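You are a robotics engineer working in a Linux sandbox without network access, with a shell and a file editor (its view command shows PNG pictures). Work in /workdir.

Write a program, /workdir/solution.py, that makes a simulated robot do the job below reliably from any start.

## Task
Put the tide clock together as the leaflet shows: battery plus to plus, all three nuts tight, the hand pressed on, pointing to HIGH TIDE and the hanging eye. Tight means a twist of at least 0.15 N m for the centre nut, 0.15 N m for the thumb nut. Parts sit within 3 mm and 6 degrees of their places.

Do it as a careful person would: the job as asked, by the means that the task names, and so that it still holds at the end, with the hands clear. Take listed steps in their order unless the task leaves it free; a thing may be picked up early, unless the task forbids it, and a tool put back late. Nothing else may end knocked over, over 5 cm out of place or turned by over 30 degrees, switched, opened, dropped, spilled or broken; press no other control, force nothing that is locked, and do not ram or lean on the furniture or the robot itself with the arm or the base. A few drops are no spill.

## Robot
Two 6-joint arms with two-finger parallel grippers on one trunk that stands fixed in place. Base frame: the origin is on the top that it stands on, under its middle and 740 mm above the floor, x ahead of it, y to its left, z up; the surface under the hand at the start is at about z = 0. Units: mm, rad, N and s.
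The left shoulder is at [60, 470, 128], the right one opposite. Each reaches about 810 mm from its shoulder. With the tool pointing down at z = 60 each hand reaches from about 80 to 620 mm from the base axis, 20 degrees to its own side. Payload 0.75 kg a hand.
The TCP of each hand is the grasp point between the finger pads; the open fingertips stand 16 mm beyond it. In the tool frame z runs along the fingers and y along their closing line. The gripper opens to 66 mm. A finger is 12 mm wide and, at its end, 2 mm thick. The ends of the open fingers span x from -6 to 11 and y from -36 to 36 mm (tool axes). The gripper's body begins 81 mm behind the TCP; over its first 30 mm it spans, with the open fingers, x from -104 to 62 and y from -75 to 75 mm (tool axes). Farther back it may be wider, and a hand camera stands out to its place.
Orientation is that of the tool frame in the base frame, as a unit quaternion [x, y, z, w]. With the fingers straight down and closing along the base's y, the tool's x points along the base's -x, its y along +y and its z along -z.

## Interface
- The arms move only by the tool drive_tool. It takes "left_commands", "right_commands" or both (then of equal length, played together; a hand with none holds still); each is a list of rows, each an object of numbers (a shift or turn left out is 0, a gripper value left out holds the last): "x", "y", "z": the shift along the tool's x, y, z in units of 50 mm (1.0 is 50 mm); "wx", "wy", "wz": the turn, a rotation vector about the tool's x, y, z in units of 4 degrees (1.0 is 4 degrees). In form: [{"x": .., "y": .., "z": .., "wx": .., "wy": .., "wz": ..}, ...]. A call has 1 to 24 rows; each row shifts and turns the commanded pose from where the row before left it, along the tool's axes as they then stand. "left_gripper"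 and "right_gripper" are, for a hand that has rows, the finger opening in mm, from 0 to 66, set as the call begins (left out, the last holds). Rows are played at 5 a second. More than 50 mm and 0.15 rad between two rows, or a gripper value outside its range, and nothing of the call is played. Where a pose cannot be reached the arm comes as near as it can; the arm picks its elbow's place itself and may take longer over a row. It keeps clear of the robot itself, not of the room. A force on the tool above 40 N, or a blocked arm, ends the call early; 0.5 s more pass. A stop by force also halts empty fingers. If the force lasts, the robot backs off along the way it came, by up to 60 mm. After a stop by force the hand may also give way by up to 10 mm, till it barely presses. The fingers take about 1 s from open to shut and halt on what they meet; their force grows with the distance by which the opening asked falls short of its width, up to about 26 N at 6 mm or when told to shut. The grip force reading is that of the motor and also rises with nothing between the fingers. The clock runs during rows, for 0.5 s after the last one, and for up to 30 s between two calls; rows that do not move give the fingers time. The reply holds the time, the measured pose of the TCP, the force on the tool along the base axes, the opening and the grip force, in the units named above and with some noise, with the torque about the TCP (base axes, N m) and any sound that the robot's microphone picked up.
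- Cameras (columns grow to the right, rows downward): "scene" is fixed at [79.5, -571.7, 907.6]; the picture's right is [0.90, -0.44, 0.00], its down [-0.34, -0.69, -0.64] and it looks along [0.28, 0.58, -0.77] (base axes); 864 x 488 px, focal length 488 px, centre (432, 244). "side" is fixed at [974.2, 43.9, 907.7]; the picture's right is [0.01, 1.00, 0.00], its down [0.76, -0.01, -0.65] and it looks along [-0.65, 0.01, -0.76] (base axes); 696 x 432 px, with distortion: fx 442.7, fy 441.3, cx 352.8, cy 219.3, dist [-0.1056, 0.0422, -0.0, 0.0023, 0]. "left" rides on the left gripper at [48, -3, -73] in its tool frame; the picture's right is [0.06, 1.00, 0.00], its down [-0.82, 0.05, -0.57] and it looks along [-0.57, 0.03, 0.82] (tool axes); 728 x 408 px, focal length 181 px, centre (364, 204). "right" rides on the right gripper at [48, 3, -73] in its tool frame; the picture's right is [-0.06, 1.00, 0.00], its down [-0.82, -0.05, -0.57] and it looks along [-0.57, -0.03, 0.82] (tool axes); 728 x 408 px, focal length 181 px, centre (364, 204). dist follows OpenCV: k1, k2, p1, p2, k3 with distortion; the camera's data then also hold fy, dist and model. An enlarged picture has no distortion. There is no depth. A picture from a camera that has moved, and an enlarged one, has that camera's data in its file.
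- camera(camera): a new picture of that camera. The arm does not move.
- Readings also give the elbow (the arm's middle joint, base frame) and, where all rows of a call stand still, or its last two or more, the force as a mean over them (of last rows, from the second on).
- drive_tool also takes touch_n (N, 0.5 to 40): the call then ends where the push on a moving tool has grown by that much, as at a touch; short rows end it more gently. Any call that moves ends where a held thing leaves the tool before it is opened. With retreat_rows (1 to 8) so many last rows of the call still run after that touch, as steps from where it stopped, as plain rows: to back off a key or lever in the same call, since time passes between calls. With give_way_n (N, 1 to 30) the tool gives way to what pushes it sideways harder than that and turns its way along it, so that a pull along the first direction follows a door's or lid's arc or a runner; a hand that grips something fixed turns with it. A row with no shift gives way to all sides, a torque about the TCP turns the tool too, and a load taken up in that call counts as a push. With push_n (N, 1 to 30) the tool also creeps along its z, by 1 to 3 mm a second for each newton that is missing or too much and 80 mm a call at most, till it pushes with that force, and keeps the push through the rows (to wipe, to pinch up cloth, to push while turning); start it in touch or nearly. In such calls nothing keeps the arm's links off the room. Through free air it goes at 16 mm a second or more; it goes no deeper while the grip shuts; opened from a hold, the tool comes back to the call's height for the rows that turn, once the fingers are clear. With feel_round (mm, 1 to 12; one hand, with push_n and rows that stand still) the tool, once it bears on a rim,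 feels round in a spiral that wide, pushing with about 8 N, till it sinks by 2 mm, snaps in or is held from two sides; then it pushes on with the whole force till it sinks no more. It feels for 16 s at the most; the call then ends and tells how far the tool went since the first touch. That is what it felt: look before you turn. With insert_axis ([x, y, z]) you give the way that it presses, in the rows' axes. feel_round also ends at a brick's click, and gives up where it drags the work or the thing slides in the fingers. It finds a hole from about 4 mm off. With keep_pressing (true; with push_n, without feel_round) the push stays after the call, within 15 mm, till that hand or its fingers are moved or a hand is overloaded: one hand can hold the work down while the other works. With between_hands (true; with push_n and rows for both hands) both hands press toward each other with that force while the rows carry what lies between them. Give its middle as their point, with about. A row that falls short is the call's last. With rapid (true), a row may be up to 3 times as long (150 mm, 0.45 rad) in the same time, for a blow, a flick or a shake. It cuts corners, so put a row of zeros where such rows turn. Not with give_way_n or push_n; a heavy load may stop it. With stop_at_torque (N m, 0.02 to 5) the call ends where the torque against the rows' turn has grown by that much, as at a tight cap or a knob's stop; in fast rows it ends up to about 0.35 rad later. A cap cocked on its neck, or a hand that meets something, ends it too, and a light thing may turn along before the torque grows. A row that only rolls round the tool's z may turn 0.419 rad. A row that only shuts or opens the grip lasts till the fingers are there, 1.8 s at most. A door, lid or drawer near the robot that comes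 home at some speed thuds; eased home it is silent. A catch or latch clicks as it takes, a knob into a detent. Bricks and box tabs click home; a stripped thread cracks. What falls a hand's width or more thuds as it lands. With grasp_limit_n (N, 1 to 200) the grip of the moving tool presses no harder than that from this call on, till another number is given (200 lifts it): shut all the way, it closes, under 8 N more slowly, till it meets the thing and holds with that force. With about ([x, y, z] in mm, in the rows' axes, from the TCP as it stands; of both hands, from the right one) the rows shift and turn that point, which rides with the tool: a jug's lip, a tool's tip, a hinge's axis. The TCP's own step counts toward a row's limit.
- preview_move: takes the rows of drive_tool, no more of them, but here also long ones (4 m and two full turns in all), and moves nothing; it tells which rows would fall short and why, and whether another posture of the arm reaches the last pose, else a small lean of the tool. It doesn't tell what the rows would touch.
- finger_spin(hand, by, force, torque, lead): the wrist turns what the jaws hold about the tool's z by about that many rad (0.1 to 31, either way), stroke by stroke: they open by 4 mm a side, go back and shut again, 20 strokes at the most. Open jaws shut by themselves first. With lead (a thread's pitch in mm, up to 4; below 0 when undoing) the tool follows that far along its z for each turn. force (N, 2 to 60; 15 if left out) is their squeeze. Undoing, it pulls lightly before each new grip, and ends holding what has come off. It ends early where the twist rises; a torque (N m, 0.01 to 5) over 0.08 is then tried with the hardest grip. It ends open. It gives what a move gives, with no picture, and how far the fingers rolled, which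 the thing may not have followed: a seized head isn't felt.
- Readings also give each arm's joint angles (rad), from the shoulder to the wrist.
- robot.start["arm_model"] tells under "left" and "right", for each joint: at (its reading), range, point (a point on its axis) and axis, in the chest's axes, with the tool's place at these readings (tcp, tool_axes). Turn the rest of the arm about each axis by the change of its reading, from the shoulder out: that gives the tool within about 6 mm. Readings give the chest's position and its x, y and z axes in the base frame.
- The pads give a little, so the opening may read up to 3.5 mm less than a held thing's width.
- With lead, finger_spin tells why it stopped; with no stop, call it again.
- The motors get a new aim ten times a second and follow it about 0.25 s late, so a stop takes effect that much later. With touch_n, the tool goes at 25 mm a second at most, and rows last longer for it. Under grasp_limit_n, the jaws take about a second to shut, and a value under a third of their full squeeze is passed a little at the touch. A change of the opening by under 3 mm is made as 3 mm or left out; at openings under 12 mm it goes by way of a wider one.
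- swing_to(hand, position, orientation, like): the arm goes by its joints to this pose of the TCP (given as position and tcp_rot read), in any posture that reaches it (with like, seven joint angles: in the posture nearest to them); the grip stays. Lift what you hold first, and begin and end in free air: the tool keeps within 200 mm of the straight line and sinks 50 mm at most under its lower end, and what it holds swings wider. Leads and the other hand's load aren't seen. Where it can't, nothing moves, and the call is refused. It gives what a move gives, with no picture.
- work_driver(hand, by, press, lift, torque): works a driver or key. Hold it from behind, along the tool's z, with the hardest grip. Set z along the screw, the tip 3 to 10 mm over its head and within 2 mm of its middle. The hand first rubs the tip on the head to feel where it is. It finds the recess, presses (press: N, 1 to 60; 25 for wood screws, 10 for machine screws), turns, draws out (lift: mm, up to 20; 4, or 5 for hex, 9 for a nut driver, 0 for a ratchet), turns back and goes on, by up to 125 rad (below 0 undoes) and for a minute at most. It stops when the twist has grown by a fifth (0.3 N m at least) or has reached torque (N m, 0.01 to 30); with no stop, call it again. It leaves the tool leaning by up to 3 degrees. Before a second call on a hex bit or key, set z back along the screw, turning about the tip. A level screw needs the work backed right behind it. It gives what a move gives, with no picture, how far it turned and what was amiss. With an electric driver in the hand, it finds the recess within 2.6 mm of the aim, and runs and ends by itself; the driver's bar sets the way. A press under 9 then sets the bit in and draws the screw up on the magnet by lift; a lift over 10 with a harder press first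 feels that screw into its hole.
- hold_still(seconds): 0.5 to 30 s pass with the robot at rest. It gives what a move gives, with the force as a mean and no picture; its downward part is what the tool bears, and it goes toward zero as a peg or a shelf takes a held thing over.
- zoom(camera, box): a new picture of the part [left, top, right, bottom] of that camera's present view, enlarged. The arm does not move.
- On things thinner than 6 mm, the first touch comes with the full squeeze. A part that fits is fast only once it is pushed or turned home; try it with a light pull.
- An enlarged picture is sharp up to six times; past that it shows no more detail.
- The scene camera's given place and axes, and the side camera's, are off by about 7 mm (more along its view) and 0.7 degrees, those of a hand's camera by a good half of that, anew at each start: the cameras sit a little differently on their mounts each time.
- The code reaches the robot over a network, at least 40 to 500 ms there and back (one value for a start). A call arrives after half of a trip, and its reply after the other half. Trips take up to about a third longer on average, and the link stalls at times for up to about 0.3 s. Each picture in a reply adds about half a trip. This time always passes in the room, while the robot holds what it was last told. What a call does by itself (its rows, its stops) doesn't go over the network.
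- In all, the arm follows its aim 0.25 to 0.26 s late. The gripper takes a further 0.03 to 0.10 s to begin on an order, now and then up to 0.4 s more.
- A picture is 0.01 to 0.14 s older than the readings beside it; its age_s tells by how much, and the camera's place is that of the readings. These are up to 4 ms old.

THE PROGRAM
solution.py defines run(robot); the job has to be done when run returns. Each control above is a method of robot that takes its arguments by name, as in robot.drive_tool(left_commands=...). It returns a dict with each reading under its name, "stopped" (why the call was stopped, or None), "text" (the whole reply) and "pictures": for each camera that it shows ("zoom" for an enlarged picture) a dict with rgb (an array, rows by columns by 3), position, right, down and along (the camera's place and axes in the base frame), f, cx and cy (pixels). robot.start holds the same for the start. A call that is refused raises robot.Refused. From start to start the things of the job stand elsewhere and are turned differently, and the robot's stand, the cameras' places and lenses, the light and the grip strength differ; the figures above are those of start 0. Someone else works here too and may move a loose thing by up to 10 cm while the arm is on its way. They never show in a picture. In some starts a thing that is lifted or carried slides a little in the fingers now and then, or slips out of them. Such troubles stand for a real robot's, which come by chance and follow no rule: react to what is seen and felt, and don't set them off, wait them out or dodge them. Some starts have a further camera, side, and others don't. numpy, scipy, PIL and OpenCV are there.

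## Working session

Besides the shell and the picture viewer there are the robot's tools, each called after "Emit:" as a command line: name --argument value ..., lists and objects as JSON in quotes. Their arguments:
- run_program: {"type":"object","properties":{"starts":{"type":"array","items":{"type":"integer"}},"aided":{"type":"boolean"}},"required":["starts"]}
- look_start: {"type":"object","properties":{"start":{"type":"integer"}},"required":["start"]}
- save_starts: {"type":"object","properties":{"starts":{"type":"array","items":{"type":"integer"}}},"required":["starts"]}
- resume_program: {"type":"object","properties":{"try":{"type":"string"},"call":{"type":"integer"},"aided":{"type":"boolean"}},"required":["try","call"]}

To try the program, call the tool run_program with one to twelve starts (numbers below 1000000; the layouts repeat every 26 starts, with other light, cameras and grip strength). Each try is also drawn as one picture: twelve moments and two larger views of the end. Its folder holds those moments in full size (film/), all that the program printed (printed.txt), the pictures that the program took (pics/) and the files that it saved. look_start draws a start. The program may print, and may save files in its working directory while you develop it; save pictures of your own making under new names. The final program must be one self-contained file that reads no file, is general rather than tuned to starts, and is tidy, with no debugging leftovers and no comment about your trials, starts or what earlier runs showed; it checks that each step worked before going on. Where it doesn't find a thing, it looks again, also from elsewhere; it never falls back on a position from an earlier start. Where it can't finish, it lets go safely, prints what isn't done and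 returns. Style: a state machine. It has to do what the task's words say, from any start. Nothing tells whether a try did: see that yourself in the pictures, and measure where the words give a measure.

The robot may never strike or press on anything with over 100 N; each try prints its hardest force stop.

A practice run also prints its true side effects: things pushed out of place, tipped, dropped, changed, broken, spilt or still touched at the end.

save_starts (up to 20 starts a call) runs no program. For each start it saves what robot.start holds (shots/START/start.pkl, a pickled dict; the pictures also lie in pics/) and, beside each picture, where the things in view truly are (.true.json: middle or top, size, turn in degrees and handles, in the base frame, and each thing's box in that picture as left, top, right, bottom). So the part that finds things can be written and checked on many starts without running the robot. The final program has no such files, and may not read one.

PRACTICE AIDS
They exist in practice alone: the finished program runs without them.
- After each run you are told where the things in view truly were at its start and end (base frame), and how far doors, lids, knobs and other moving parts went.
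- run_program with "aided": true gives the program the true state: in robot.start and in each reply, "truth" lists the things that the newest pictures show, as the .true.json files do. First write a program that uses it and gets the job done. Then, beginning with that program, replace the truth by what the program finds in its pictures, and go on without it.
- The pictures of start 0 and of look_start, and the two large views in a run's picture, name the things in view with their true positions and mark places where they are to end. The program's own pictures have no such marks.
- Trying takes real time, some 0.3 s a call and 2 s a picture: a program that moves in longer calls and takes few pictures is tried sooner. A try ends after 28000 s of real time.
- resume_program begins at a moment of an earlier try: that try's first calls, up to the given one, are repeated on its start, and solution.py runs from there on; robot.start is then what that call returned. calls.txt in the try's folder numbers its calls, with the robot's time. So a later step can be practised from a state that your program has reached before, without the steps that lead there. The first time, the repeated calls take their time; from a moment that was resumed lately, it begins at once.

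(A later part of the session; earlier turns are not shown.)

```bash
cd /workdir; cat src/g_bench.py; cat src/d_search.py
```

```text
# --------------------------------------------------------------- the bench

SURVEY_SPOTS = {"right": [(x, -220, 0) for x in (510, 320, 130)],
                "left": [(x, 420, 0) for x in (130, 320, 510)] + [(x, 120, 0) for x in (510, 320, 130)]}


class Bench:
    """The arms, the things on the table, and the ways of finding out where they are."""

    def __init__(self, robot):
        self.stand = Thing("stand", stand_shape(), 2000, np.eye(4))
        self.leaflet, self.back, self.clock_shape = make_leaflet(), make_back(), back_shape()
        self.boards, self.parts = [make_board(), make_board()], make_parts()
        self.movement, self.dial, self.centre_nut, self.hand = self.parts[1:5]
        self.works = make_works(self.movement, self.dial)
        self.things = [self.stand, self.leaflet, self.back, *self.boards, *self.parts, self.works]
        self.arms = left, right = [Arm(robot, side, self.things) for side in ("left", "right")]
        left.other, right.other = right, left
        self.views = []

    def lookalikes(self, part):
        """The other loose nuts: from afar one may be taken for another."""
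        nuts = [nut for nut in self.parts if nut.is_nut and not nut.mounted]
        return [nut for nut in nuts if part in nuts and nut is not part and nut.T is not None]

    def nearest_seat(self, part, T):
        return min(part.seats, key=lambda seat: norm(between(self.back.T @ seat, T)[3:]))

    def offset(self, part, T):
        """How pose T differs from the part's seat: mm aside, mm above, tilt and turn."""
        seat = self.back.T @ self.nearest_seat(part, T)
        height = (apply(T, part.guides) - apply(seat, part.guides))[:, 2].max()
        return norm((T - seat)[:2, 3]), height, tilt_of(T @ inv(seat)), yaw_of(T @ inv(seat))

    def set_mounted(self, part, mounted):
        """A mounted part counts as a piece of the back."""
        if mounted:
            seat, yaw = self.nearest_seat(part, part.T), self.offset(part, part.T)[3]
            part.seat, part.T = upright(seat[:3, 3], yaw) @ pose(seat), None
        else:
            part.T = self.back.T @ part.seat
        part.mounted = mounted
        self.clock_shape.carry([(p.shape, p.seat) for p in self.parts if p.mounted])
        self.back.shape.carry(self.clock_shape.riders, loose=(self.movement.shape, self.dial.shape))

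    def unite(self, last):
        """The parts up to this one are fast on the movement: they go on as one part, the works."""
        works, (movement, *fastened) = self.works, self.parts[1:self.parts.index(last) + 1]
        works.shape.carry(works.shape.riders + [(p.shape, inv(movement.seat) @ p.seat) for p in fastened])
        works.T = self.back.T @ movement.seat
        self.parts[1:2 + len(fastened)] = [works]
        self.set_mounted(works, True)

    def doubt_movement(self, handled):
        """The movement lies loose in its pocket. After work over it, it or its dial has to be checked again."""
        for part in (self.works, self.dial, self.movement):
            if part in self.parts and part.mounted:
                if part is not handled:
                    self.set_mounted(part, False)
                break

    def arm_for(self, point):
        return min(self.arms, key=lambda arm: norm(point - SHOULDER[arm.side]))

    def screen(self, views, target):
        """Mark in the views what the other known things cover."""
        open_to_view = (target, *self.boards, *self.lookalikes(target))
        covers = [(t.shape, t.T, 1.5) for t in self.things if t.T is not None and t not in open_to_view]
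        for view in views:
            view.screens = view.screens[:1] + covers
            held = view.arm.held
            if held and held is not target:
                view.screens.append((held.shape, view.tool @ held.in_hand, 1.5))
        return views

    def peer(self, target, spot, radius, distance, aside=0.0, unlike=()):
        """Look at a spot from where the view is clear; if possible, unlike other views and with a bent elbow."""
        arms = sorted(self.arms, key=lambda arm: norm(spot - SHOULDER[arm.side]))
        for choosy, lean, farther, arm, turned in product((True, False), (0, 0.25, 0.5), (1, 1.35, 1.8), arms,
                                                          (0, 0.6, -0.6, 1.2, -1.2, 2, -2)):
            way = spot - SHOULDER[arm.side]
            T = arm.vantage(spot, distance * farther, np.arctan2(way[1], way[0]) + turned, lean, aside)
            eye = apply(T, arm.mount[:3, 3])
            fresh = all(v.arm is arm and norm(unit(eye - spot) - unit(v.T[:3, 3] - spot)) > 0.33 for v in unlike)
            blocked = self.stand.shape.hides(spot[None] + 60 * unit(eye - spot), eye, -10)[0]
            clear = not blocked and arm.clearance(T, OPEN) > 25
            if clear and (not choosy or fresh and arm.joints_for(T)[2] > 0.55) and arm.route(T):
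                arm.travel(T, rest=4)
                return self.screen([arm.look(spot, radius)], target)[0]
        raise Trouble(f"no camera can get a view of {spot.round()}")

    def survey(self):
        """Picture the whole table from high up."""
        self.views = []
        for arm in self.arms[::-1]:
            high, views = shift(z=90) @ arm.home, []
            arm.travel(high, rest=0)
            for spot in SURVEY_SPOTS[arm.side]:
                for lean, yaw in product((0, 0.2, 0.4, 0.6), (0, np.pi, 0.5, -0.5, 1, -1)):
                    T = arm.vantage(np.array(spot), 400, yaw, lean)
                    if arm.clearance(T, OPEN) > 25 and arm.joints_for(T)[4] < 2:
                        arm.travel(T, rest=3)
                        views.append(arm.picture(np.array([182, 0, 546, 204])))
                        break
            arm.gains = colour_gains(views)
            self.views += map(arm.place, views)
            arm.travel(high, rest=0)

    def find(self, thing, least=0.3):
        """Place a thing by the survey alone."""
        thing.T = next((T for mark, T in candidates(self.screen(self.views, thing), thing, 6 + 6 * thing.is_nut)
                        if mark > least and not (thing.is_nut and self.spoken_for(thing, T))), None)

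    def spoken_for(self, nut, T):
        """Whether what looks like a nut here is another nut, or the hanging eye."""
        return self.claims(nut, T) or norm((apply(T, nut.face) - apply(self.back.T, EYE_X * X))[:2]) < 14

    def claims(self, part, T):
        """The lookalikes that are thought to lie at this pose."""
        return [nut for nut in self.lookalikes(part) if norm((nut.spot - apply(T, part.face))[:2]) < 18]

    def find_fixture(self, thing, least):
        self.find(thing, least)
        if thing.T is None:
            raise Trouble(f"the {thing.name} isn't to be seen")
        thing.T = upright(thing.T[:3, 3] * [1, 1, 0], yaw_of(thing.T))

    def chart(self):
        """Place all things that aren't on their seats yet by the survey, the big ones first."""
        loose = [part for part in sorted(self.parts, key=lambda part: -part.extent)
                 if not part.mounted and (part.T is None or self.offset(part, part.T)[0] > 10)]
        for part in loose:
            part.T = None
        for view in self.views:
            view.arm.place(view)
        self.find_fixture(self.leaflet, 0.5)
        for board, (_, T) in zip(self.boards, candidates(self.views, self.boards[0], 10)):
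            board.T = upright(T[:3, 3] * [1, 1, 0], yaw_of(T))
        for part in loose:
            self.find(part)

    def calibrate(self, arm, freedom):
        """Look at the fingers, then at the back from all sides, and fit the arm's errors."""
        rng = np.random.default_rng(0)
        back, fingers, sightings = self.back, None, []
        for _, T in zip(range(16), calibration_poses(arm, back.spot)):
            if len(sightings) == 9:
                break
            if not arm.route(T):
                continue
            arm.travel(T, rest=4)
            fingers = fingers or sight_fingers(arm, rng)
            view = arm.look(back.spot, 100 if sightings else 130)
            sighting = sight_back(view, back, rng)
            if fingers and sighting:
                sightings.append(sighting)
                back.T = fit_errors(arm, fingers, sightings, back.T, freedom)
        if len(sightings) < 5:
            raise Trouble(f"the {arm.side} arm could not be calibrated")

    def near_back(self, T):
        return norm((T - self.back.T)[:2, 3]) < 130

    def possible(self, part, T):
        """No part hovers beside the back, and none lies in the leaflet, which shows pictures of them."""
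        hovers = part.lowest(T) > part.level + 8 and not self.near_back(T)
        return not hovers and self.leaflet.shape.distance(apply(inv(self.leaflet.T) @ T, [part.core]))[0] > 6

    def inspect(self, part, guess):
        """Look closely, from two sides, where a part is thought to be. Its pose, if it is there."""
        spot = apply(guess, part.face)
        aside = 0.28 + 0.008 * max(arm.held.extent if arm.held else 0 for arm in self.arms)
        views = []
        for way in (-1, 1):
            views.append(self.peer(part, spot, part.extent + 14, 150 + part.extent, way * aside, views))
        mark, T = close_fit(views, part, guess, LEDGES if part.seats and self.near_back(guess) else (0,))
        each = min(fit([view], part.shape, T, spread(0.5, 1), 1).share for view in views)
        needed = np.interp(norm(apply(T, part.face) - spot), (2, 4), (0.25, 0.55) if part is self.back else (0.4, 0.52))
        if min(mark, each + 0.05) < needed or not self.possible(part, T):
            return None
        rivals = [nut for nut in self.parts if part.is_nut and nut.is_nut and not nut.mounted and nut.name != part.name]
        if rivals and mark < CLEAR + 0.1 and close_fit(views, rivals[0], T)[0] > mark:
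            return None
        return part.at_rest(T)

    def leads(self, part):
        """Where to look for a part: where it was, on its seat, around there, on the back, all over the table."""
        def sighted(views, lifts, count):
            found = candidates(views, part, 4 + len(views), lifts)
            return [T for mark, T in found if mark > 0.2 and self.possible(part, T)][:count]

        def on_back():
            yield self.back.T @ part.seats[0] @ shift(z=part.thread)
            yield from sighted([self.peer(part, self.back.spot, self.back.extent, 230)], LEDGES, 3)

        if part.T is not None:
            yield part.T
            for aside in (-0.1, 0.1):
                yield from sighted([self.peer(part, part.spot, 120 + part.extent, 330, aside)], (0,), 2)
                if aside < 0 and part.seats and self.near_back(part.T):
                    yield from on_back()
        yield from (nut.T for nut in self.lookalikes(part))
        self.survey()
        self.chart()
        yield from sighted(self.screen(self.views, part), (0,), 4)
        if part.seats:
            yield from on_back()

    def locate(self, part):
        for guess in self.leads(part):
            T = self.inspect(part, guess)
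            if T is not None:
                for nut in self.claims(part, T):
                    nut.T = part.T
                part.T = T
                return
        raise Trouble(f"the {part.name} isn't to be seen")

    def glance(self, arm, thing, prior, strays):
        """Fit a thing anew from where the arm now stands. Tells whether it is still there."""
        views = self.screen([arm.look(thing.spot, thing.extent + 4)], thing)
        guesses = [thing.T] + [shift(x, y) @ thing.T for x in strays for y in strays]
        found = max((fit(views, thing.shape, T, prior, 3.5, thing.T) for T in guesses), key=lambda f: f.count)
        if found.share > 0.5:
            thing.T = thing.at_rest(found.T)
        return found.share > 0.5

    def watch_back(self, arm):
        """See that the back is still where it was. If so, this arm's view of it is the one to go by."""
        back = self.back
        views = self.screen([arm.look(back.spot, back.extent)], back)
        still = fit(views, self.clock_shape, back.T, spread((1, 1, 0.05), 0.003), 2)
        moved = fit(views, self.clock_shape, back.T, spread((10, 10, 0.3), (0.01, 0.01, 8)), 10)
        apart = np.any(np.abs(between(back.T, moved.T)) > np.repeat([2, 3 * DEG], 3))
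        if still.share < 0.45 or apart and moved.count > 1.1 * still.count + 10:
            raise Trouble("the back isn't as it was")
        back.T = nudge(back.T, between(back.T, still.T) * [1, 1, 1, 0, 0, 0] * ramp(still.count, 0, 250))

    def watch_load(self, arm):
        """See how the held part sits between the fingers: most likely as it did, or as it was taken."""
        def worth(f):
            jump = min(norm(between(T, f.T) / np.repeat([6, 12 * DEG], 3)) for T in (expected, taken))
            return f.count * f.share * (1 - 0.2 * ramp(jump, 0.3, 1))

        part = arm.held
        view = arm.look(apply(arm.tool @ part.in_hand, part.shape.hull), 8)
        expected, taken = view.tool @ part.in_hand, view.tool @ part.as_taken
        pads = inv(part.in_hand) @ shift(2, 0, 12)
        found = max((fit([view], part.shape, T, spread(4, 8), 3, expected) for T in (expected, taken)), key=worth)
        for mm, degrees, count in ((1, 2, 8), (3, 8, 16), (4, 12, 16), (1.5, 3, 8), (0.7, 1.5, 8)):
            fits = [fit([view], part.shape, T @ inv(pads), spread(4, 8), 3, expected)
                    for T in jittered(found.T @ pads, mm, degrees, count)]
            found = max(found, *fits, key=worth)
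        if found.share < 0.5 or arm.opening < 1:
            raise Trouble(f"the {part.name} isn't to be seen in the fingers")
        part.in_hand = inv(view.tool) @ found.T

    def free_spots(self, radius):
        """Level places where the survey saw nothing and nothing is known to be."""
        tops = [TopView(view, 4, 2, TABLE_LOW, TABLE_HIGH) for view in self.screen(self.views, None)]
        points = tops[0].points
        nearest = np.argmin([norm(points - view.T[:3, 3], axis=2) + 1e4 * ~top.shown
                             for view, top in zip(self.views, tops)], axis=0)
        plain = np.choose(nearest, [top.shown & (np.max(top.edges(), axis=0) < 0.6) for top in tops])
        room = 2 * cv2.distanceTransform(np.pad(plain, 1).astype(np.uint8), cv2.DIST_L2, 5)[1:-1, 1:-1]
        spots = points[::8, ::8][room[::8, ::8] > radius] * [1, 1, 0]
        for board in self.boards:
            if board.T is not None:
                spots[board.shape.distance(apply(inv(board.T), spots)) < 0, 2] = BOARD_TOP
        return spots


# ------------------------------------------------------- recognising things

TABLE_LOW, TABLE_HIGH = np.array([-30, -620]), np.array([700, 740])
LEDGES = (0, 18, 38)        # heights at which a dropped part may lie: the table, the back, the dial
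CLEAR = 0.6                 # a fit of this merit leaves no doubt
TABLE_GREEN = np.array([0.93, 1, 0.865])


def tint(name, rgb, level):
    """How well colours, from 0 to 1, answer to a name; `level` is the table's brightness."""
    if name[0] == "-":
        return 1 - tint(name[1:], rgb, level)
    r, g, b = np.moveaxis(np.log(rgb + 8), -1, 0)
    red, yellow, light = r - g, g - b, rgb[..., 1] / level
    return {"table": lambda: ramp(yellow - red, 0.06, 0.13) * ramp(red, 0.06, 0.01) * ramp(light, 1.75, 1.5),
            "grey": lambda: ramp(abs(yellow - red), 0.2, 0.1) * ramp(abs(red + yellow - 0.1), 0.4, 0.25),
            "red": lambda: ramp(red - yellow, 0.15, 0.4),
            "blue": lambda: ramp(red + yellow, 0, -0.15),
            "warm": lambda: np.maximum(ramp(red + yellow, 0.22, 0.42) * ramp(yellow, 0.12, 0.24), ramp(r, 5.4, 5.5)),
            "brass": lambda: np.maximum(ramp(yellow - red, 0.15, 0.3) * ramp(yellow, 0.22, 0.35), ramp(g, 5.4, 5.5)),
            "wood": lambda: ramp(red, 0.17, 0.28) * ramp(abs(yellow - red), 0.3, 0.17),
            "dark": lambda: ramp(light, 1.05, 0.65),
            "light": lambda: ramp(light, 0.85, 1.15)}[name]()


def colour_gains(views):
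    """The gains that undo a camera's colour cast, judged by the table's green."""
    rgb = np.concatenate([cv2.blur(view.rgb, (5, 5))[::6, ::6].reshape(-1, 3) for view in views]) + 1.0
    ratios = rgb / rgb[:, 1:2]
    gains = TABLE_GREEN / np.median(np.r_[ratios[(ratios.prod(1) < 0.92) & (rgb[:, 1] > 60)], [TABLE_GREEN]], axis=0)
    return gains / gains.min()


def table_level(view):
    rgb = view.smooth[::6, ::6].reshape(-1, 3)
    green = rgb[tint("table", rgb, 255) > 0.5, 1]
    return np.median(np.r_[green[green > 50], np.full(100, 120.0)])


class TopView:
    """A view redrawn as seen from above, true to scale at one height. Rows run along x."""

    def __init__(self, view, level, cell, low=None, high=None):
        if low is None:
            corners = view.on_level(grid([0, 1], [0, 1], [0])[:, :2] * view.size, level)[:, :2]
            low, high = (np.clip(c, TABLE_LOW, TABLE_HIGH) for c in (corners.min(0), corners.max(0)))
        self.bounds = low, high
        x, y = np.meshgrid(*(np.arange(a, b + cell, cell) for a, b in zip(low, high)), indexing="ij")
        self.points = np.dstack([x, y, 0 * x + level])
        pixels = view.project(self.points).astype(np.float32)
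        blur = 0.4 * cell * view.f / max(view.T[2, 3] - level, 60)
        source = cv2.GaussianBlur(view.smooth, (0, 0), blur) if blur > 0.8 else view.smooth
        self.rgb = cv2.remap(source, pixels, None, cv2.INTER_LINEAR, borderMode=cv2.BORDER_REPLICATE)
        u, v = np.meshgrid(*(np.arange(0, n, 8) for n in view.size))
        clear = view.shows(view.on_level(np.c_[u.ravel(), v.ravel()], level), border=-1).reshape(u.shape)
        self.shown = cv2.remap(clear.astype(np.float32), pixels / 8, None, cv2.INTER_LINEAR) > 0.99

    def edges(self, directions=8):
        """For each direction across an edge, how clearly such an edge passes near each cell."""
        gx, gy = (cv2.Sobel(self.rgb, cv2.CV_32F, *order, scale=1 / 8) for order in ((0, 1), (1, 0)))
        xx, yy, xy = ((a * b).sum(2) for a, b in ((gx, gx), (gy, gy), (gx, gy)))
        power = xx + yy + 1e-6
        clear = self.shown * power / (power + 12)
        return [cv2.dilate(clear * ramp(((xx - yy) * np.cos(a) + 2 * xy * np.sin(a)) / power, 0.55, 0.9),
                           np.ones((2, 2))) for a in angles(directions)]


class Canvas(TopView):
    """A top view split into layers, of edges and of a part's colours, to try the part's poses on."""

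    def __init__(self, view, part, level, cell, *bounds):
        super().__init__(view, level, cell, *bounds)
        self.part, self.cell, self.eye, self.pad = part, cell, view.T[:3, 3], int(part.extent * 1.3 / cell) + 2
        self.middle, brightness = view.on_level(view.size / 2, level), table_level(view)
        self.tints = list(dict(part.patches + part.underside))
        layers = self.edges() + [np.where(self.shown, tint(name, self.rgb, brightness), 0.25) for name in self.tints]
        self.layers = np.pad(np.array(layers, np.float32), [(0, 0)] + 2 * [(self.pad, self.pad)])

    def probes(self, T):
        """Groups of the part's points, each point after the number of the layer that should show it."""
        part, eye = self.part, self.eye - self.middle
        points, tangents = part.shape.seen_from(apply(inv(T), eye))
        points, tangents = apply(T, points), tangents @ T[:3, :3].T
        level = not part.is_nut and part.slant(T) < 5 * DEG
        near = np.flatnonzero(np.abs(points[:, 2] - apply(T, part.face)[2]) < (6 if level else 60))
        some = near[np.linspace(0, len(near) - 1, 48).astype(int)]
        sight = eye - points[some]
        along = tangents[some] - sight * tangents[some, 2:] / sight[:, 2:]
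        direction = np.round(np.arctan2(along[:, 0], -along[:, 1]) * 8 / np.pi) % 8
        return [np.c_[direction, points[some]],
                *(np.c_[np.full(len(p), 8 + self.tints.index(name)), apply(T, p)] for name, p in part.patches_at(T))]

    def scores(self, blocks, groups):
        """How well the probes match at each cell; the cells of a block share their perspective."""
        sight = self.eye - self.points[tuple(blocks[:, blocks.shape[1] // 2].T)][:, None]
        strides, score = np.array(self.layers.strides) // 4, 1
        for group in groups:
            p = group[:, 1:]
            seen = (p - (sight - p) * p[:, 2:] / (sight - p)[..., 2:])[..., :2]
            cells = np.round(seen / self.cell).clip(-self.pad, self.pad).astype(int) + self.pad
            offsets = group[:, 0].astype(int) * strides[0] + cells @ strides[1:]
            score = score * (self.layers.take((blocks @ strides[1:])[..., None] + offsets[:, None]).mean(2) + 0.1)
        return score

    def blocks(self, centres, count, step):
        around = step * (np.argwhere(np.ones((count, count))) - count // 2)
        return np.clip(centres[:, None] + around, 0, np.array(self.shown.shape) - 1)

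    def tiles(self, count, step):
        """Blocks that cover all that is shown, and any gaps in it that are smaller than the part."""
        size, cover = count * step, cv2.morphologyEx(np.uint8(self.shown), cv2.MORPH_CLOSE, np.ones((self.pad,) * 2))
        return self.blocks(size * np.argwhere(cover[::size, ::size]), count, step)

    def promising(self, poses):
        """Blocks around the places that best match a blend of all the poses."""
        rng, tiles = np.random.default_rng(0), self.tiles(3, 2)
        blend = [rng.choice(np.concatenate(group), 64) for group in zip(*map(self.probes, poses))]
        rough = np.zeros(self.shown.shape, np.float32)
        rough[tuple(tiles.T)] = self.scores(tiles, blend).T
        peaks = np.argwhere((rough > 0) & (rough == cv2.dilate(rough, np.ones((9, 9)))))
        return self.blocks(peaks[np.argsort(-rough[tuple(peaks.T)])[:40]], 9, 1)


def likely_poses(views, part, count, guise=0, lift=0.0):
    """Where the part's outline and colours match best in all views at once: (score, [poses]) for each place."""
    poses, level = part.guises[guise], part.level + lift
    cell = part.extent / 22 if guise and len(views) > 1 else max(1.25, part.extent / (25 if guise else 60))
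    first = Canvas(views[0], part, level, cell)
    canvases = [first] + [Canvas(view, part, level, cell, *first.bounds) for view in views[1:]]
    blocks = first.tiles(9, 1) if first.shown.sum() < 12000 * len(views) else first.promising(poses)
    table = np.prod([[canvas.scores(blocks, canvas.probes(T)).ravel() for T in poses] for canvas in canvases], axis=0)
    places, found = blocks.reshape(-1, 2), []
    while len(found) < count and table.size and table.max() > 0:
        near = norm(places - places[table.max(0).argmax()], axis=1) < 8
        ranks = np.argsort(-table[:, near].max(1))[:5]
        spots = first.points[tuple(places[near][table[ranks][:, near].argmax(1)].T)]
        found.append((table.max(), [shift(*p) @ poses[i] for i, p in zip(ranks, spots)]))
        table[:, near] = 0
    return found


def colour_match(views, part, T):
    """How well the part's patches show their colours, from 0 to 1."""
    marks = []
    for name, patch in part.patches_at(T):
        points = apply(T, patch)
        seen = [tint(name, v.sample(v.project(points)), table_level(v))[v.shows(points)] for v in views]
        marks.append((np.concatenate(seen).sum() + 0.25) / (sum(map(len, seen)) + 0.5))
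    return np.prod(ramp(np.array(marks), -0.15, 0.6))


def jittered(T, mm, degrees, count=6):
    """T and some poses around it, for a fit to start from."""
    steps = np.random.default_rng(int(10 * mm)).normal(size=(count, 6)) * np.repeat([mm, degrees * DEG], 3)
    return [T] + [nudge(T, step) for step in steps]


def merit(views, part, found):
    """How well edges and colours bear a fit out. Nuts mirror their surroundings: close up, edges decide."""
    if not found.count:
        return 0.0
    tested, colours = found.count / found.share, colour_match(views, part, found.T)
    edges = found.count / (tested + 15) * (found.balance if part.grasps else 1)
    if len(views) == 1:
        return edges * colours
    facing = sum(len(part.shape.seen_from(apply(inv(found.T), view.T[:3, 3]))[0]) for view in views)
    plausible = ramp(tested / min(facing, 600), 0.2, 0.5) * ramp(part.lowest(found.T), -7, -3)
    return plausible * edges * (0.9 + 0.1 * colours if part.is_nut else colours)


def best_fit(views, part, guesses, prior=spread(8, 12)):
    """The merit of the best fit from any of the guesses, and its pose."""
    fits = [fit(views, part.shape, guess, prior, max(4, part.extent / 12)) for guess in guesses]
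    return max(((merit(views, part, found), found.T) for found in fits), key=itemgetter(0))


def close_fit(views, part, guess, lifts=(0,)):
    """The part in close views: as it is thought to lie, or else anyhow at one of these heights."""
    def search(guesses, guise, lift):
        places = [place for step in (-4, 0, 4) for place in likely_poses(views, part, 2, guise, lift + step)]
        places.sort(key=itemgetter(0), reverse=True)
        mark, T = best_fit(views, part, guesses + [T for _, poses in places[:3] for T in poses] or [guess])
        for mm, degrees in ((2.5, 6), (1.2, 2)):
            mark, T = best_fit(views, part, jittered(T, mm, degrees))
        return mark, T

    fallen = int(part.fallen(guess))
    lift = part.lowest(guess) - BOARD_TOP / 2 if fallen else apply(guess, part.face)[2] - part.level
    best = search([guess], fallen, max(lift, 0))
    for lift, guise in product(lifts, range(len(part.guises))):
        if best[0] < CLEAR:
            best = max(best, search([], guise, lift), key=itemgetter(0))
    if 0.25 < best[0] < CLEAR + 0.1 and not part.is_nut:
        T = best[1]
        middle, up = apply(T, part.face), Z if part.fallen(T) else (T @ inv(part.flat))[:3, 2]
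        turns = [pose(turn(up * a), middle) @ shift(*-middle) @ T for a in angles(36)]
        best = max(best, best_fit(views, part, turns), key=itemgetter(0))
    for mm in (4, 2, 1):
        if 0.25 < best[0] < CLEAR + 0.15:
            best = max(best, best_fit(views, part, jittered(best[1], mm, 1.5 * mm, 8)), key=itemgetter(0))
    return best


def candidates(views, part, count=6, lifts=()):
    """Poses at which the views may show the part, the best first, with their marks.

    Given heights to look at, it is also looked for as it may lie after a fall.
    """
    found = []
    for lift, guise in product(lifts, range(len(part.guises))) if lifts else [(0, 0)]:
        places = [(*place, view) for view in views for place in likely_poses([view], part, 4, guise, lift)]
        places.sort(key=itemgetter(0), reverse=True)
        for score, poses, view in places[:count]:
            if score > 0.3 * places[0][0]:
                mark, T = best_fit([view], part, poses, spread(4, 8))
                found.append((mark * score ** 0.25, T))
    found.sort(key=itemgetter(0), reverse=True)
    return [(mark, T) for i, (mark, T) in enumerate(found)
            if all(norm((apply(T, part.face) - apply(U, part.face))[:2]) > 16 for _, U in found[:i])]
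```

```bash
cd /workdir; cat src/d_parts.py; cat lg.sh mk.sh; cat dev/x_drop.py
```

```text
# ------------------------------------------------------------------- parts

def pointing_down(p, yaw=0.0, lean=0.0):
    """A tool pose; the camera looks along `yaw`, and `lean` raises the fingers that way."""
    return upright(p, yaw) @ DOWN @ spin(Y, -lean)


class Thing:
    """Something on the table. Its pose T is None while it is unknown or in a hand."""

    def __init__(self, name, shape, extent, T=None):
        self.name, self.shape, self.extent, self.T = name, shape, extent, T


class Grasp:
    """The tool's pose in the part's frame, and the width that the fingers close on."""

    def __init__(self, T, width, lean=0.0):
        self.T, self.width, self.lean, self.cost = T, width, lean, 5 * abs(lean)


def pinch(point, yaw, lean, width, rest=np.eye(4), ahead=2.0):
    """The grasp with the fingertips at a point of the part, `ahead` mm off the wrist's axis."""
    tips = pointing_down(np.add(point, 5 * abs(np.sin(lean)) * Z), yaw, lean)
    return Grasp(rest @ tips @ shift(-ahead, 0, -16), width, lean)


class Part(Thing):
    """A thing that can be recognised: by its edges, and by patches of colour.

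    `face` is the middle of the side seen from above, `level` its usual height over the
    table. `attitudes` are the usual ways for it to lie, `slants` and `tumbles` those after a fall.
    Tumbled over, it is known by the colour of its `core` or by the patches on its `underside`,
    and turned back by one of its `holds`: a point, the axis to pinch along, and the width.
    On the way to one of its `seats` it is steered by its `guides`: so many mm over the
    seat it has its `entry`, is stuck if still above its `perch`, and meets its `thread`.
    A part that has to be pressed home takes the push on its `crown`.
    """

    def __init__(self, name, shape, extent, face, level, attitudes, patches, grasps=(), seats=(), entry=0.0,
                 guides=ring(1, 0, count=2), perch=3.8, crown=None, pitch=0.0, thread=0.0,
                 core=(0, 0, 0), underside=(), slants=(), tumbles=(), holds=()):
        super().__init__(name, shape, extent)
        self.face, self.core, self.level, self.flat = np.array(face, float), np.array(core, float), level, attitudes[0]
        self.patches, self.grasps, self.seats, self.entry, self.guides = patches, grasps, seats, entry, guides
        self.perch, self.crown, self.pitch, self.thread, self.is_nut = perch, crown, pitch, thread, pitch > 0
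        self.underside = underside or [(name, core + grid(*[(-3, 3)] * 3)) for name, _ in patches[:2]]
        self.holds, self.can_fall = holds, bool(tumbles)
        self.guises = [[attitude @ shift(*-self.face) for attitude in attitudes]]
        for others in filter(None, (tumbles, slants)):
            poses = [attitude @ shift(*-self.core) for attitude in others]
            self.guises.append([shift(z=BOARD_TOP / 2 - level - self.lowest(T)) @ T for T in poses])
        self.as_taken = self.in_hand = self.seat = None
        self.fast = self.mounted = False
        self.failed_grasps, self.failed_twists = [], 0

    @property
    def spot(self):
        return apply(self.T, self.face)

    @property
    def width(self):
        """Where it is held for mounting."""
        return self.grasps[0].width

    def fallen(self, T):
        return self.can_fall and tilt_of(T) > 65 * DEG

    def slant(self, T):
        return tilt_of(T @ inv(self.flat))

    def patches_at(self, T):
        return self.underside if self.fallen(T) else self.patches

    def lowest(self, T):
        return apply(T, self.shape.points)[:, 2].min()

    def lying(self, spot, yaw, attitude=None):
        """The part's pose when it touches the ground at a spot; flat, unless told otherwise."""
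        T = (self.flat if attitude is None else attitude) @ shift(*-self.face)
        return upright(spot - min(self.lowest(T), T[2, 3]) * Z, yaw) @ T

    def at_rest(self, T):
        """A fitted pose cleared of its noise: the roll of a lying cylinder, a slight tilt."""
        flat = self.flat
        if abs(flat[2, 2]) < 0.5:
            T = max((T @ spin(Z, a) for a in angles(180)), key=lambda U: (U @ inv(flat))[2, 2])
        if self.slant(T) > 5 * DEG:
            return T
        return upright(apply(T, self.face), yaw_of(T @ inv(flat))) @ flat @ shift(*-self.face)


LEANS = np.radians([0, 10, -10, 20, -20, 32, -32])
FLAT = [spin(Z, a) for a in angles(36)]
MOVEMENT_TOP = BACK_TOP + 20
PIN_TOP = BACK_TOP + 50


def tipped(count, *turns):
    """Attitudes tipped about these axes by so many degrees, each facing `count` ways."""
    return [spin(Z, a) @ spin(axis, degrees * DEG) for axis, degrees in turns for a in angles(count)]


def leaning(yaws):
    """Attitudes of a wide part that has come down on the table, or with one side on something."""
    return [T @ U for T in tipped(1, (Y, 0)) + tipped(8, (Y, 18), (Y, 36)) for U in yaws]


def make_board():
    def border(out):
        return np.r_[grid([-130 - out, 130 + out], range(-120, 121, 40), [BOARD_TOP]),
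                     grid(range(-120, 121, 40), [-135 - out, 135 + out], [BOARD_TOP])]

    return Part("board", board_shape(), 190, (0, 0, BOARD_TOP), BOARD_TOP, [spin(Z, a) for a in angles(120)[:60]],
                [("-table", border(-14)), ("table", border(9))])


def make_leaflet():
    along = range(-195, 196, 30)
    return Part("leaflet", leaflet_shape(), 380, (0, 0, 0), 0, [spin(Z, a * DEG) for a in range(-30, 31, 2)],
                [("-table", grid([12, 30], along, [0])), ("table", grid([-8], along, [0])),
                 *(("table", grid([0, 10, 20], [y], [0])) for y in (-236, 236))])


def make_back():
    return Part("back", back_shape(), 105, (0, 0, BACK_TOP), BACK_TOP, FLAT,
                [("wood", ring(73, BACK_TOP)), ("-wood", ring(98, BACK_TOP)), ("-table", ring(8, 7) + EYE_X * X)])


def make_battery():
    rest = spin(Y, -np.pi / 2)
    return Part("battery", battery_shape(), 27, (0, 0, 0), 12, [T @ inv(rest) for T in FLAT],
                [("blue", grid([0], [-3, 3], range(-21, 8, 7))), ("red", grid([0], [-3, 3], [16, 21]))],
                [pinch((x, 0, -4), yaw, lean, 14, rest) for x in (0, -18, 18) for yaw in angles(2) for lean in LEANS]
                + [pinch((0, 0, -4), yaw + np.pi / 2, lean, 51, rest) for yaw in angles(2) for lean in 1.3 * LEANS[1:]],
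                [upright((-29, 0, 29), -np.pi / 2) @ inv(rest)], 10, grid([0], [0], [-18, 18]), perch=8.5, crown=7)


def make_movement():
    return Part("movement", movement_shape(), 52, (9, 0, 19.5), 25, FLAT,
                [*((name, grid([-8, 9, 26], [-17, 17], [19.5])) for name in ("dark", "-wood")),
                 *(("grey", ring(18.5, 19.5, (a, a + 90), 4) + 9 * X) for a in range(0, 360, 90)),
                 ("warm", ring(2.5, 33, count=8))],
                [pinch((9, 0, 9.5), yaw, lean, 44) for yaw in angles(4) for lean in LEANS],
                [shift(z=BACK_TOP)], 5, ring(22, 0, count=4) + 9 * X, core=(9, 0, 10),
                tumbles=tipped(24, (X, 90), (X, -90), (Y, 90), (Y, -90), (Y, 135)),
                holds=[((9, 0, 10), axis, 44) for axis in (X, Y)])


def make_dial():
    return Part("dial", dial_shape(), 51, (0, 0, 3.2), 21, FLAT,
                [("blue", np.r_[ring(36, 3.2, (20, 85), 6), ring(36, 3.2, (-20, -85), 6)]),
                 ("warm", ring(36, 3.2, (100, 270))), ("light", ring(17, 3.2)), ("red", grid([40, 43], [0], [3.2]))],
                [pinch((0, 0, 5), yaw + np.pi / 8, lean, 19.8) for yaw in angles(8) for lean in LEANS],
                [shift(z=MOVEMENT_TOP)], PIN_TOP - MOVEMENT_TOP,
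                underside=[("light", ring(20, 0)), ("light", ring(39, 0)), ("grey", ring(39, 0))],
                slants=leaning(FLAT[::3]), tumbles=[DOWN] + tipped(8, (Y, 168), (Y, 150)))


def make_nut(name, radius, height, bore, tint, place, tip, pitch):
    return Part(name, nut_shape(radius, height, bore), 19, (0, 0, height), height + 4,
                [np.eye(4)] + tipped(8, (Y, 24), (Y, 45)),
                [(tint, ring(8, height)), ("-table", ring(8, height))],
                [pinch((0, 0, 3.5), yaw, lean, 2 * radius, ahead=1) for yaw in angles(24) for lean in LEANS],
                [upright(place, a) for a in angles(24)], tip - place[2], perch=12.8, pitch=pitch, thread=6.7,
                core=(0, 0, height / 2 + 0.5), tumbles=[DOWN] + tipped(36, (Y, 90)) + tipped(8, (Y, 145)),
                holds=[((0, 0, height / 2 + 0.5), axis, 2 * radius) for axis in ring(1, 0, (0, 180), 4)]
                + [((0, 0, height / 2), Z, height)])


def make_hand():
    return Part("hand", hand_shape(), 41, (0, 0, 1.8), 7, [spin(Z, a) for a in angles(48)],
                [("red", grid([-13, 12, 17, 22, 27], [0], [1.8])), ("red", ring(3, 5, count=6)),
                 ("-red", grid([17, 22, 27], [-7, 7], [1.8])), ("-blue", ring(13, 1.8))],
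                [pinch((0, 0, 2.5), yaw, lean, 14) for yaw in angles(2) for lean in LEANS],
                [shift(z=61)], PIN_TOP - 61, perch=5.5, crown=11,
                core=(0, 0, 6), tumbles=tipped(36, (X, 180), (X, 90), (X, -90)),
                holds=[((0, 0, 9.5), X, 14), ((12, 0, 1), X, 56), ((0, 0, 5), Z, 10.4)])


def make_works(movement, dial):
    """The movement once the dial is fast on it: it is known by the dial, and held by the nut."""
    on_top = shift(z=MOVEMENT_TOP - BACK_TOP)
    return Part(movement.name, movement.shape, dial.extent, apply(on_top, dial.face), 27, FLAT,
                [(name, apply(on_top, patch)) for name, patch in dial.patches],
                [pinch((0, 0, 33), yaw, lean, 21.9) for yaw in angles(2) for lean in LEANS],
                movement.seats, movement.entry, movement.guides)


def make_rim():
    walls = [a + half for a in np.radians([0, 25, -25, 50, -50]) for half in angles(2)]
    return Part("rim", rim_shape(), 88, (0, 0, 38), 45, FLAT[:18],
                [("brass", ring(52.7, 38, count=24)), ("warm", grid([-6, 6], [-72, -62, 62, 72], [38])),
                 ("-brass", ring(15, 38))],
                [pinch((52.7 * np.cos(a), 52.7 * np.sin(a), 26), a + np.pi / 2 + half, lean, 3.5)
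                 for a in walls for half in angles(2) for lean in LEANS],
                [upright(BACK_TOP * Z, a) for a in angles(2)], STUD_TOP - POST_TOP,
                grid([0], [-STUD_Y, STUD_Y], [30]), slants=leaning(FLAT[:18:2]))


def make_parts():
    """The loose parts in the leaflet's order."""
    return [make_battery(), make_movement(), make_dial(),
            make_nut("centre nut", 10.95, 11, 4.33, "grey", (0, 0, MOVEMENT_TOP + 11), PIN_TOP, 1.25),
            make_hand(), make_rim(),
            *(make_nut("thumb nut", 11.47, 13, 3.32, "warm", (0, y, POST_TOP + 8), STUD_TOP, 1.0)
              for y in (-STUD_Y, STUD_Y))]
#!/bin/bash
# lg.sh run pattern [from [to]]
grep -E "$2" /workdir/runs/$1/out.txt | sed 's/  */ /g; s/\[ /[/g; s/ \]/]/g' | awk -F'[][ ]' -v a=${3:-0} -v b=${4:-99999} '$2+0>=a && $2+0<=b || $1!=""' | cut -c1-${W:-220}
#!/bin/bash
# mk.sh [python lines appended]
cd /workdir; cat src/*.py dev/harness.py dev/hooks.py > solution.py; for a in "$@"; do if [ -f "$a" ]; then cat "$a"; else echo "$a"; fi >> solution.py; done; python3 -c "exec(open('solution.py').read()); make_parts()"
_n=int(_os.getcwd().split('start')[-1]) if 'start' in _os.getcwd() else 0
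_rng=np.random.default_rng(_n);_t0=_time.time()
_BUDGET=[{'battery':2,'movement':3,'dial':7,'rim':2},{'centre nut':1,'hand':2,'rim':5,'thumb nut':1},{'dial':4,'hand':2,'rim':3}][_n%3]
_done=Counter();_S={}
def EXPERIMENT(job):
    old=Arm.drive
    def drive(a,aims,opening=None):
        p=a.held
        if p is not None and opening is None and len(aims)>5 and job.state in(State.CARRY,State.ALIGN) and _done[p]<_BUDGET.get(p.name,0):
            if _rng.random()<(0.3 if job.state is State.CARRY else 0.75):
                k=_rng.integers(1,len(aims)-2);old(a,aims[:k]);_done[p]+=1;w=a.opening
                log('X DROP',p.name,job.state.name,k,len(aims),'at',P(inv(job.bench.back.T)@a.tool@p.in_hand))
                old(a,[a.aim]*3,min(w+12,66));old(a,[a.aim],0);a.aim,a.adrift=a.q,True
                return 'the held thing left the tool'
        return old(a,aims,opening)
    Arm.drive=drive
STOP=lambda job: _time.time()-_t0>LIMIT or job.visits[State.RECOVER,job.part]>_done[job.part]+3
LIMIT=70*60
```

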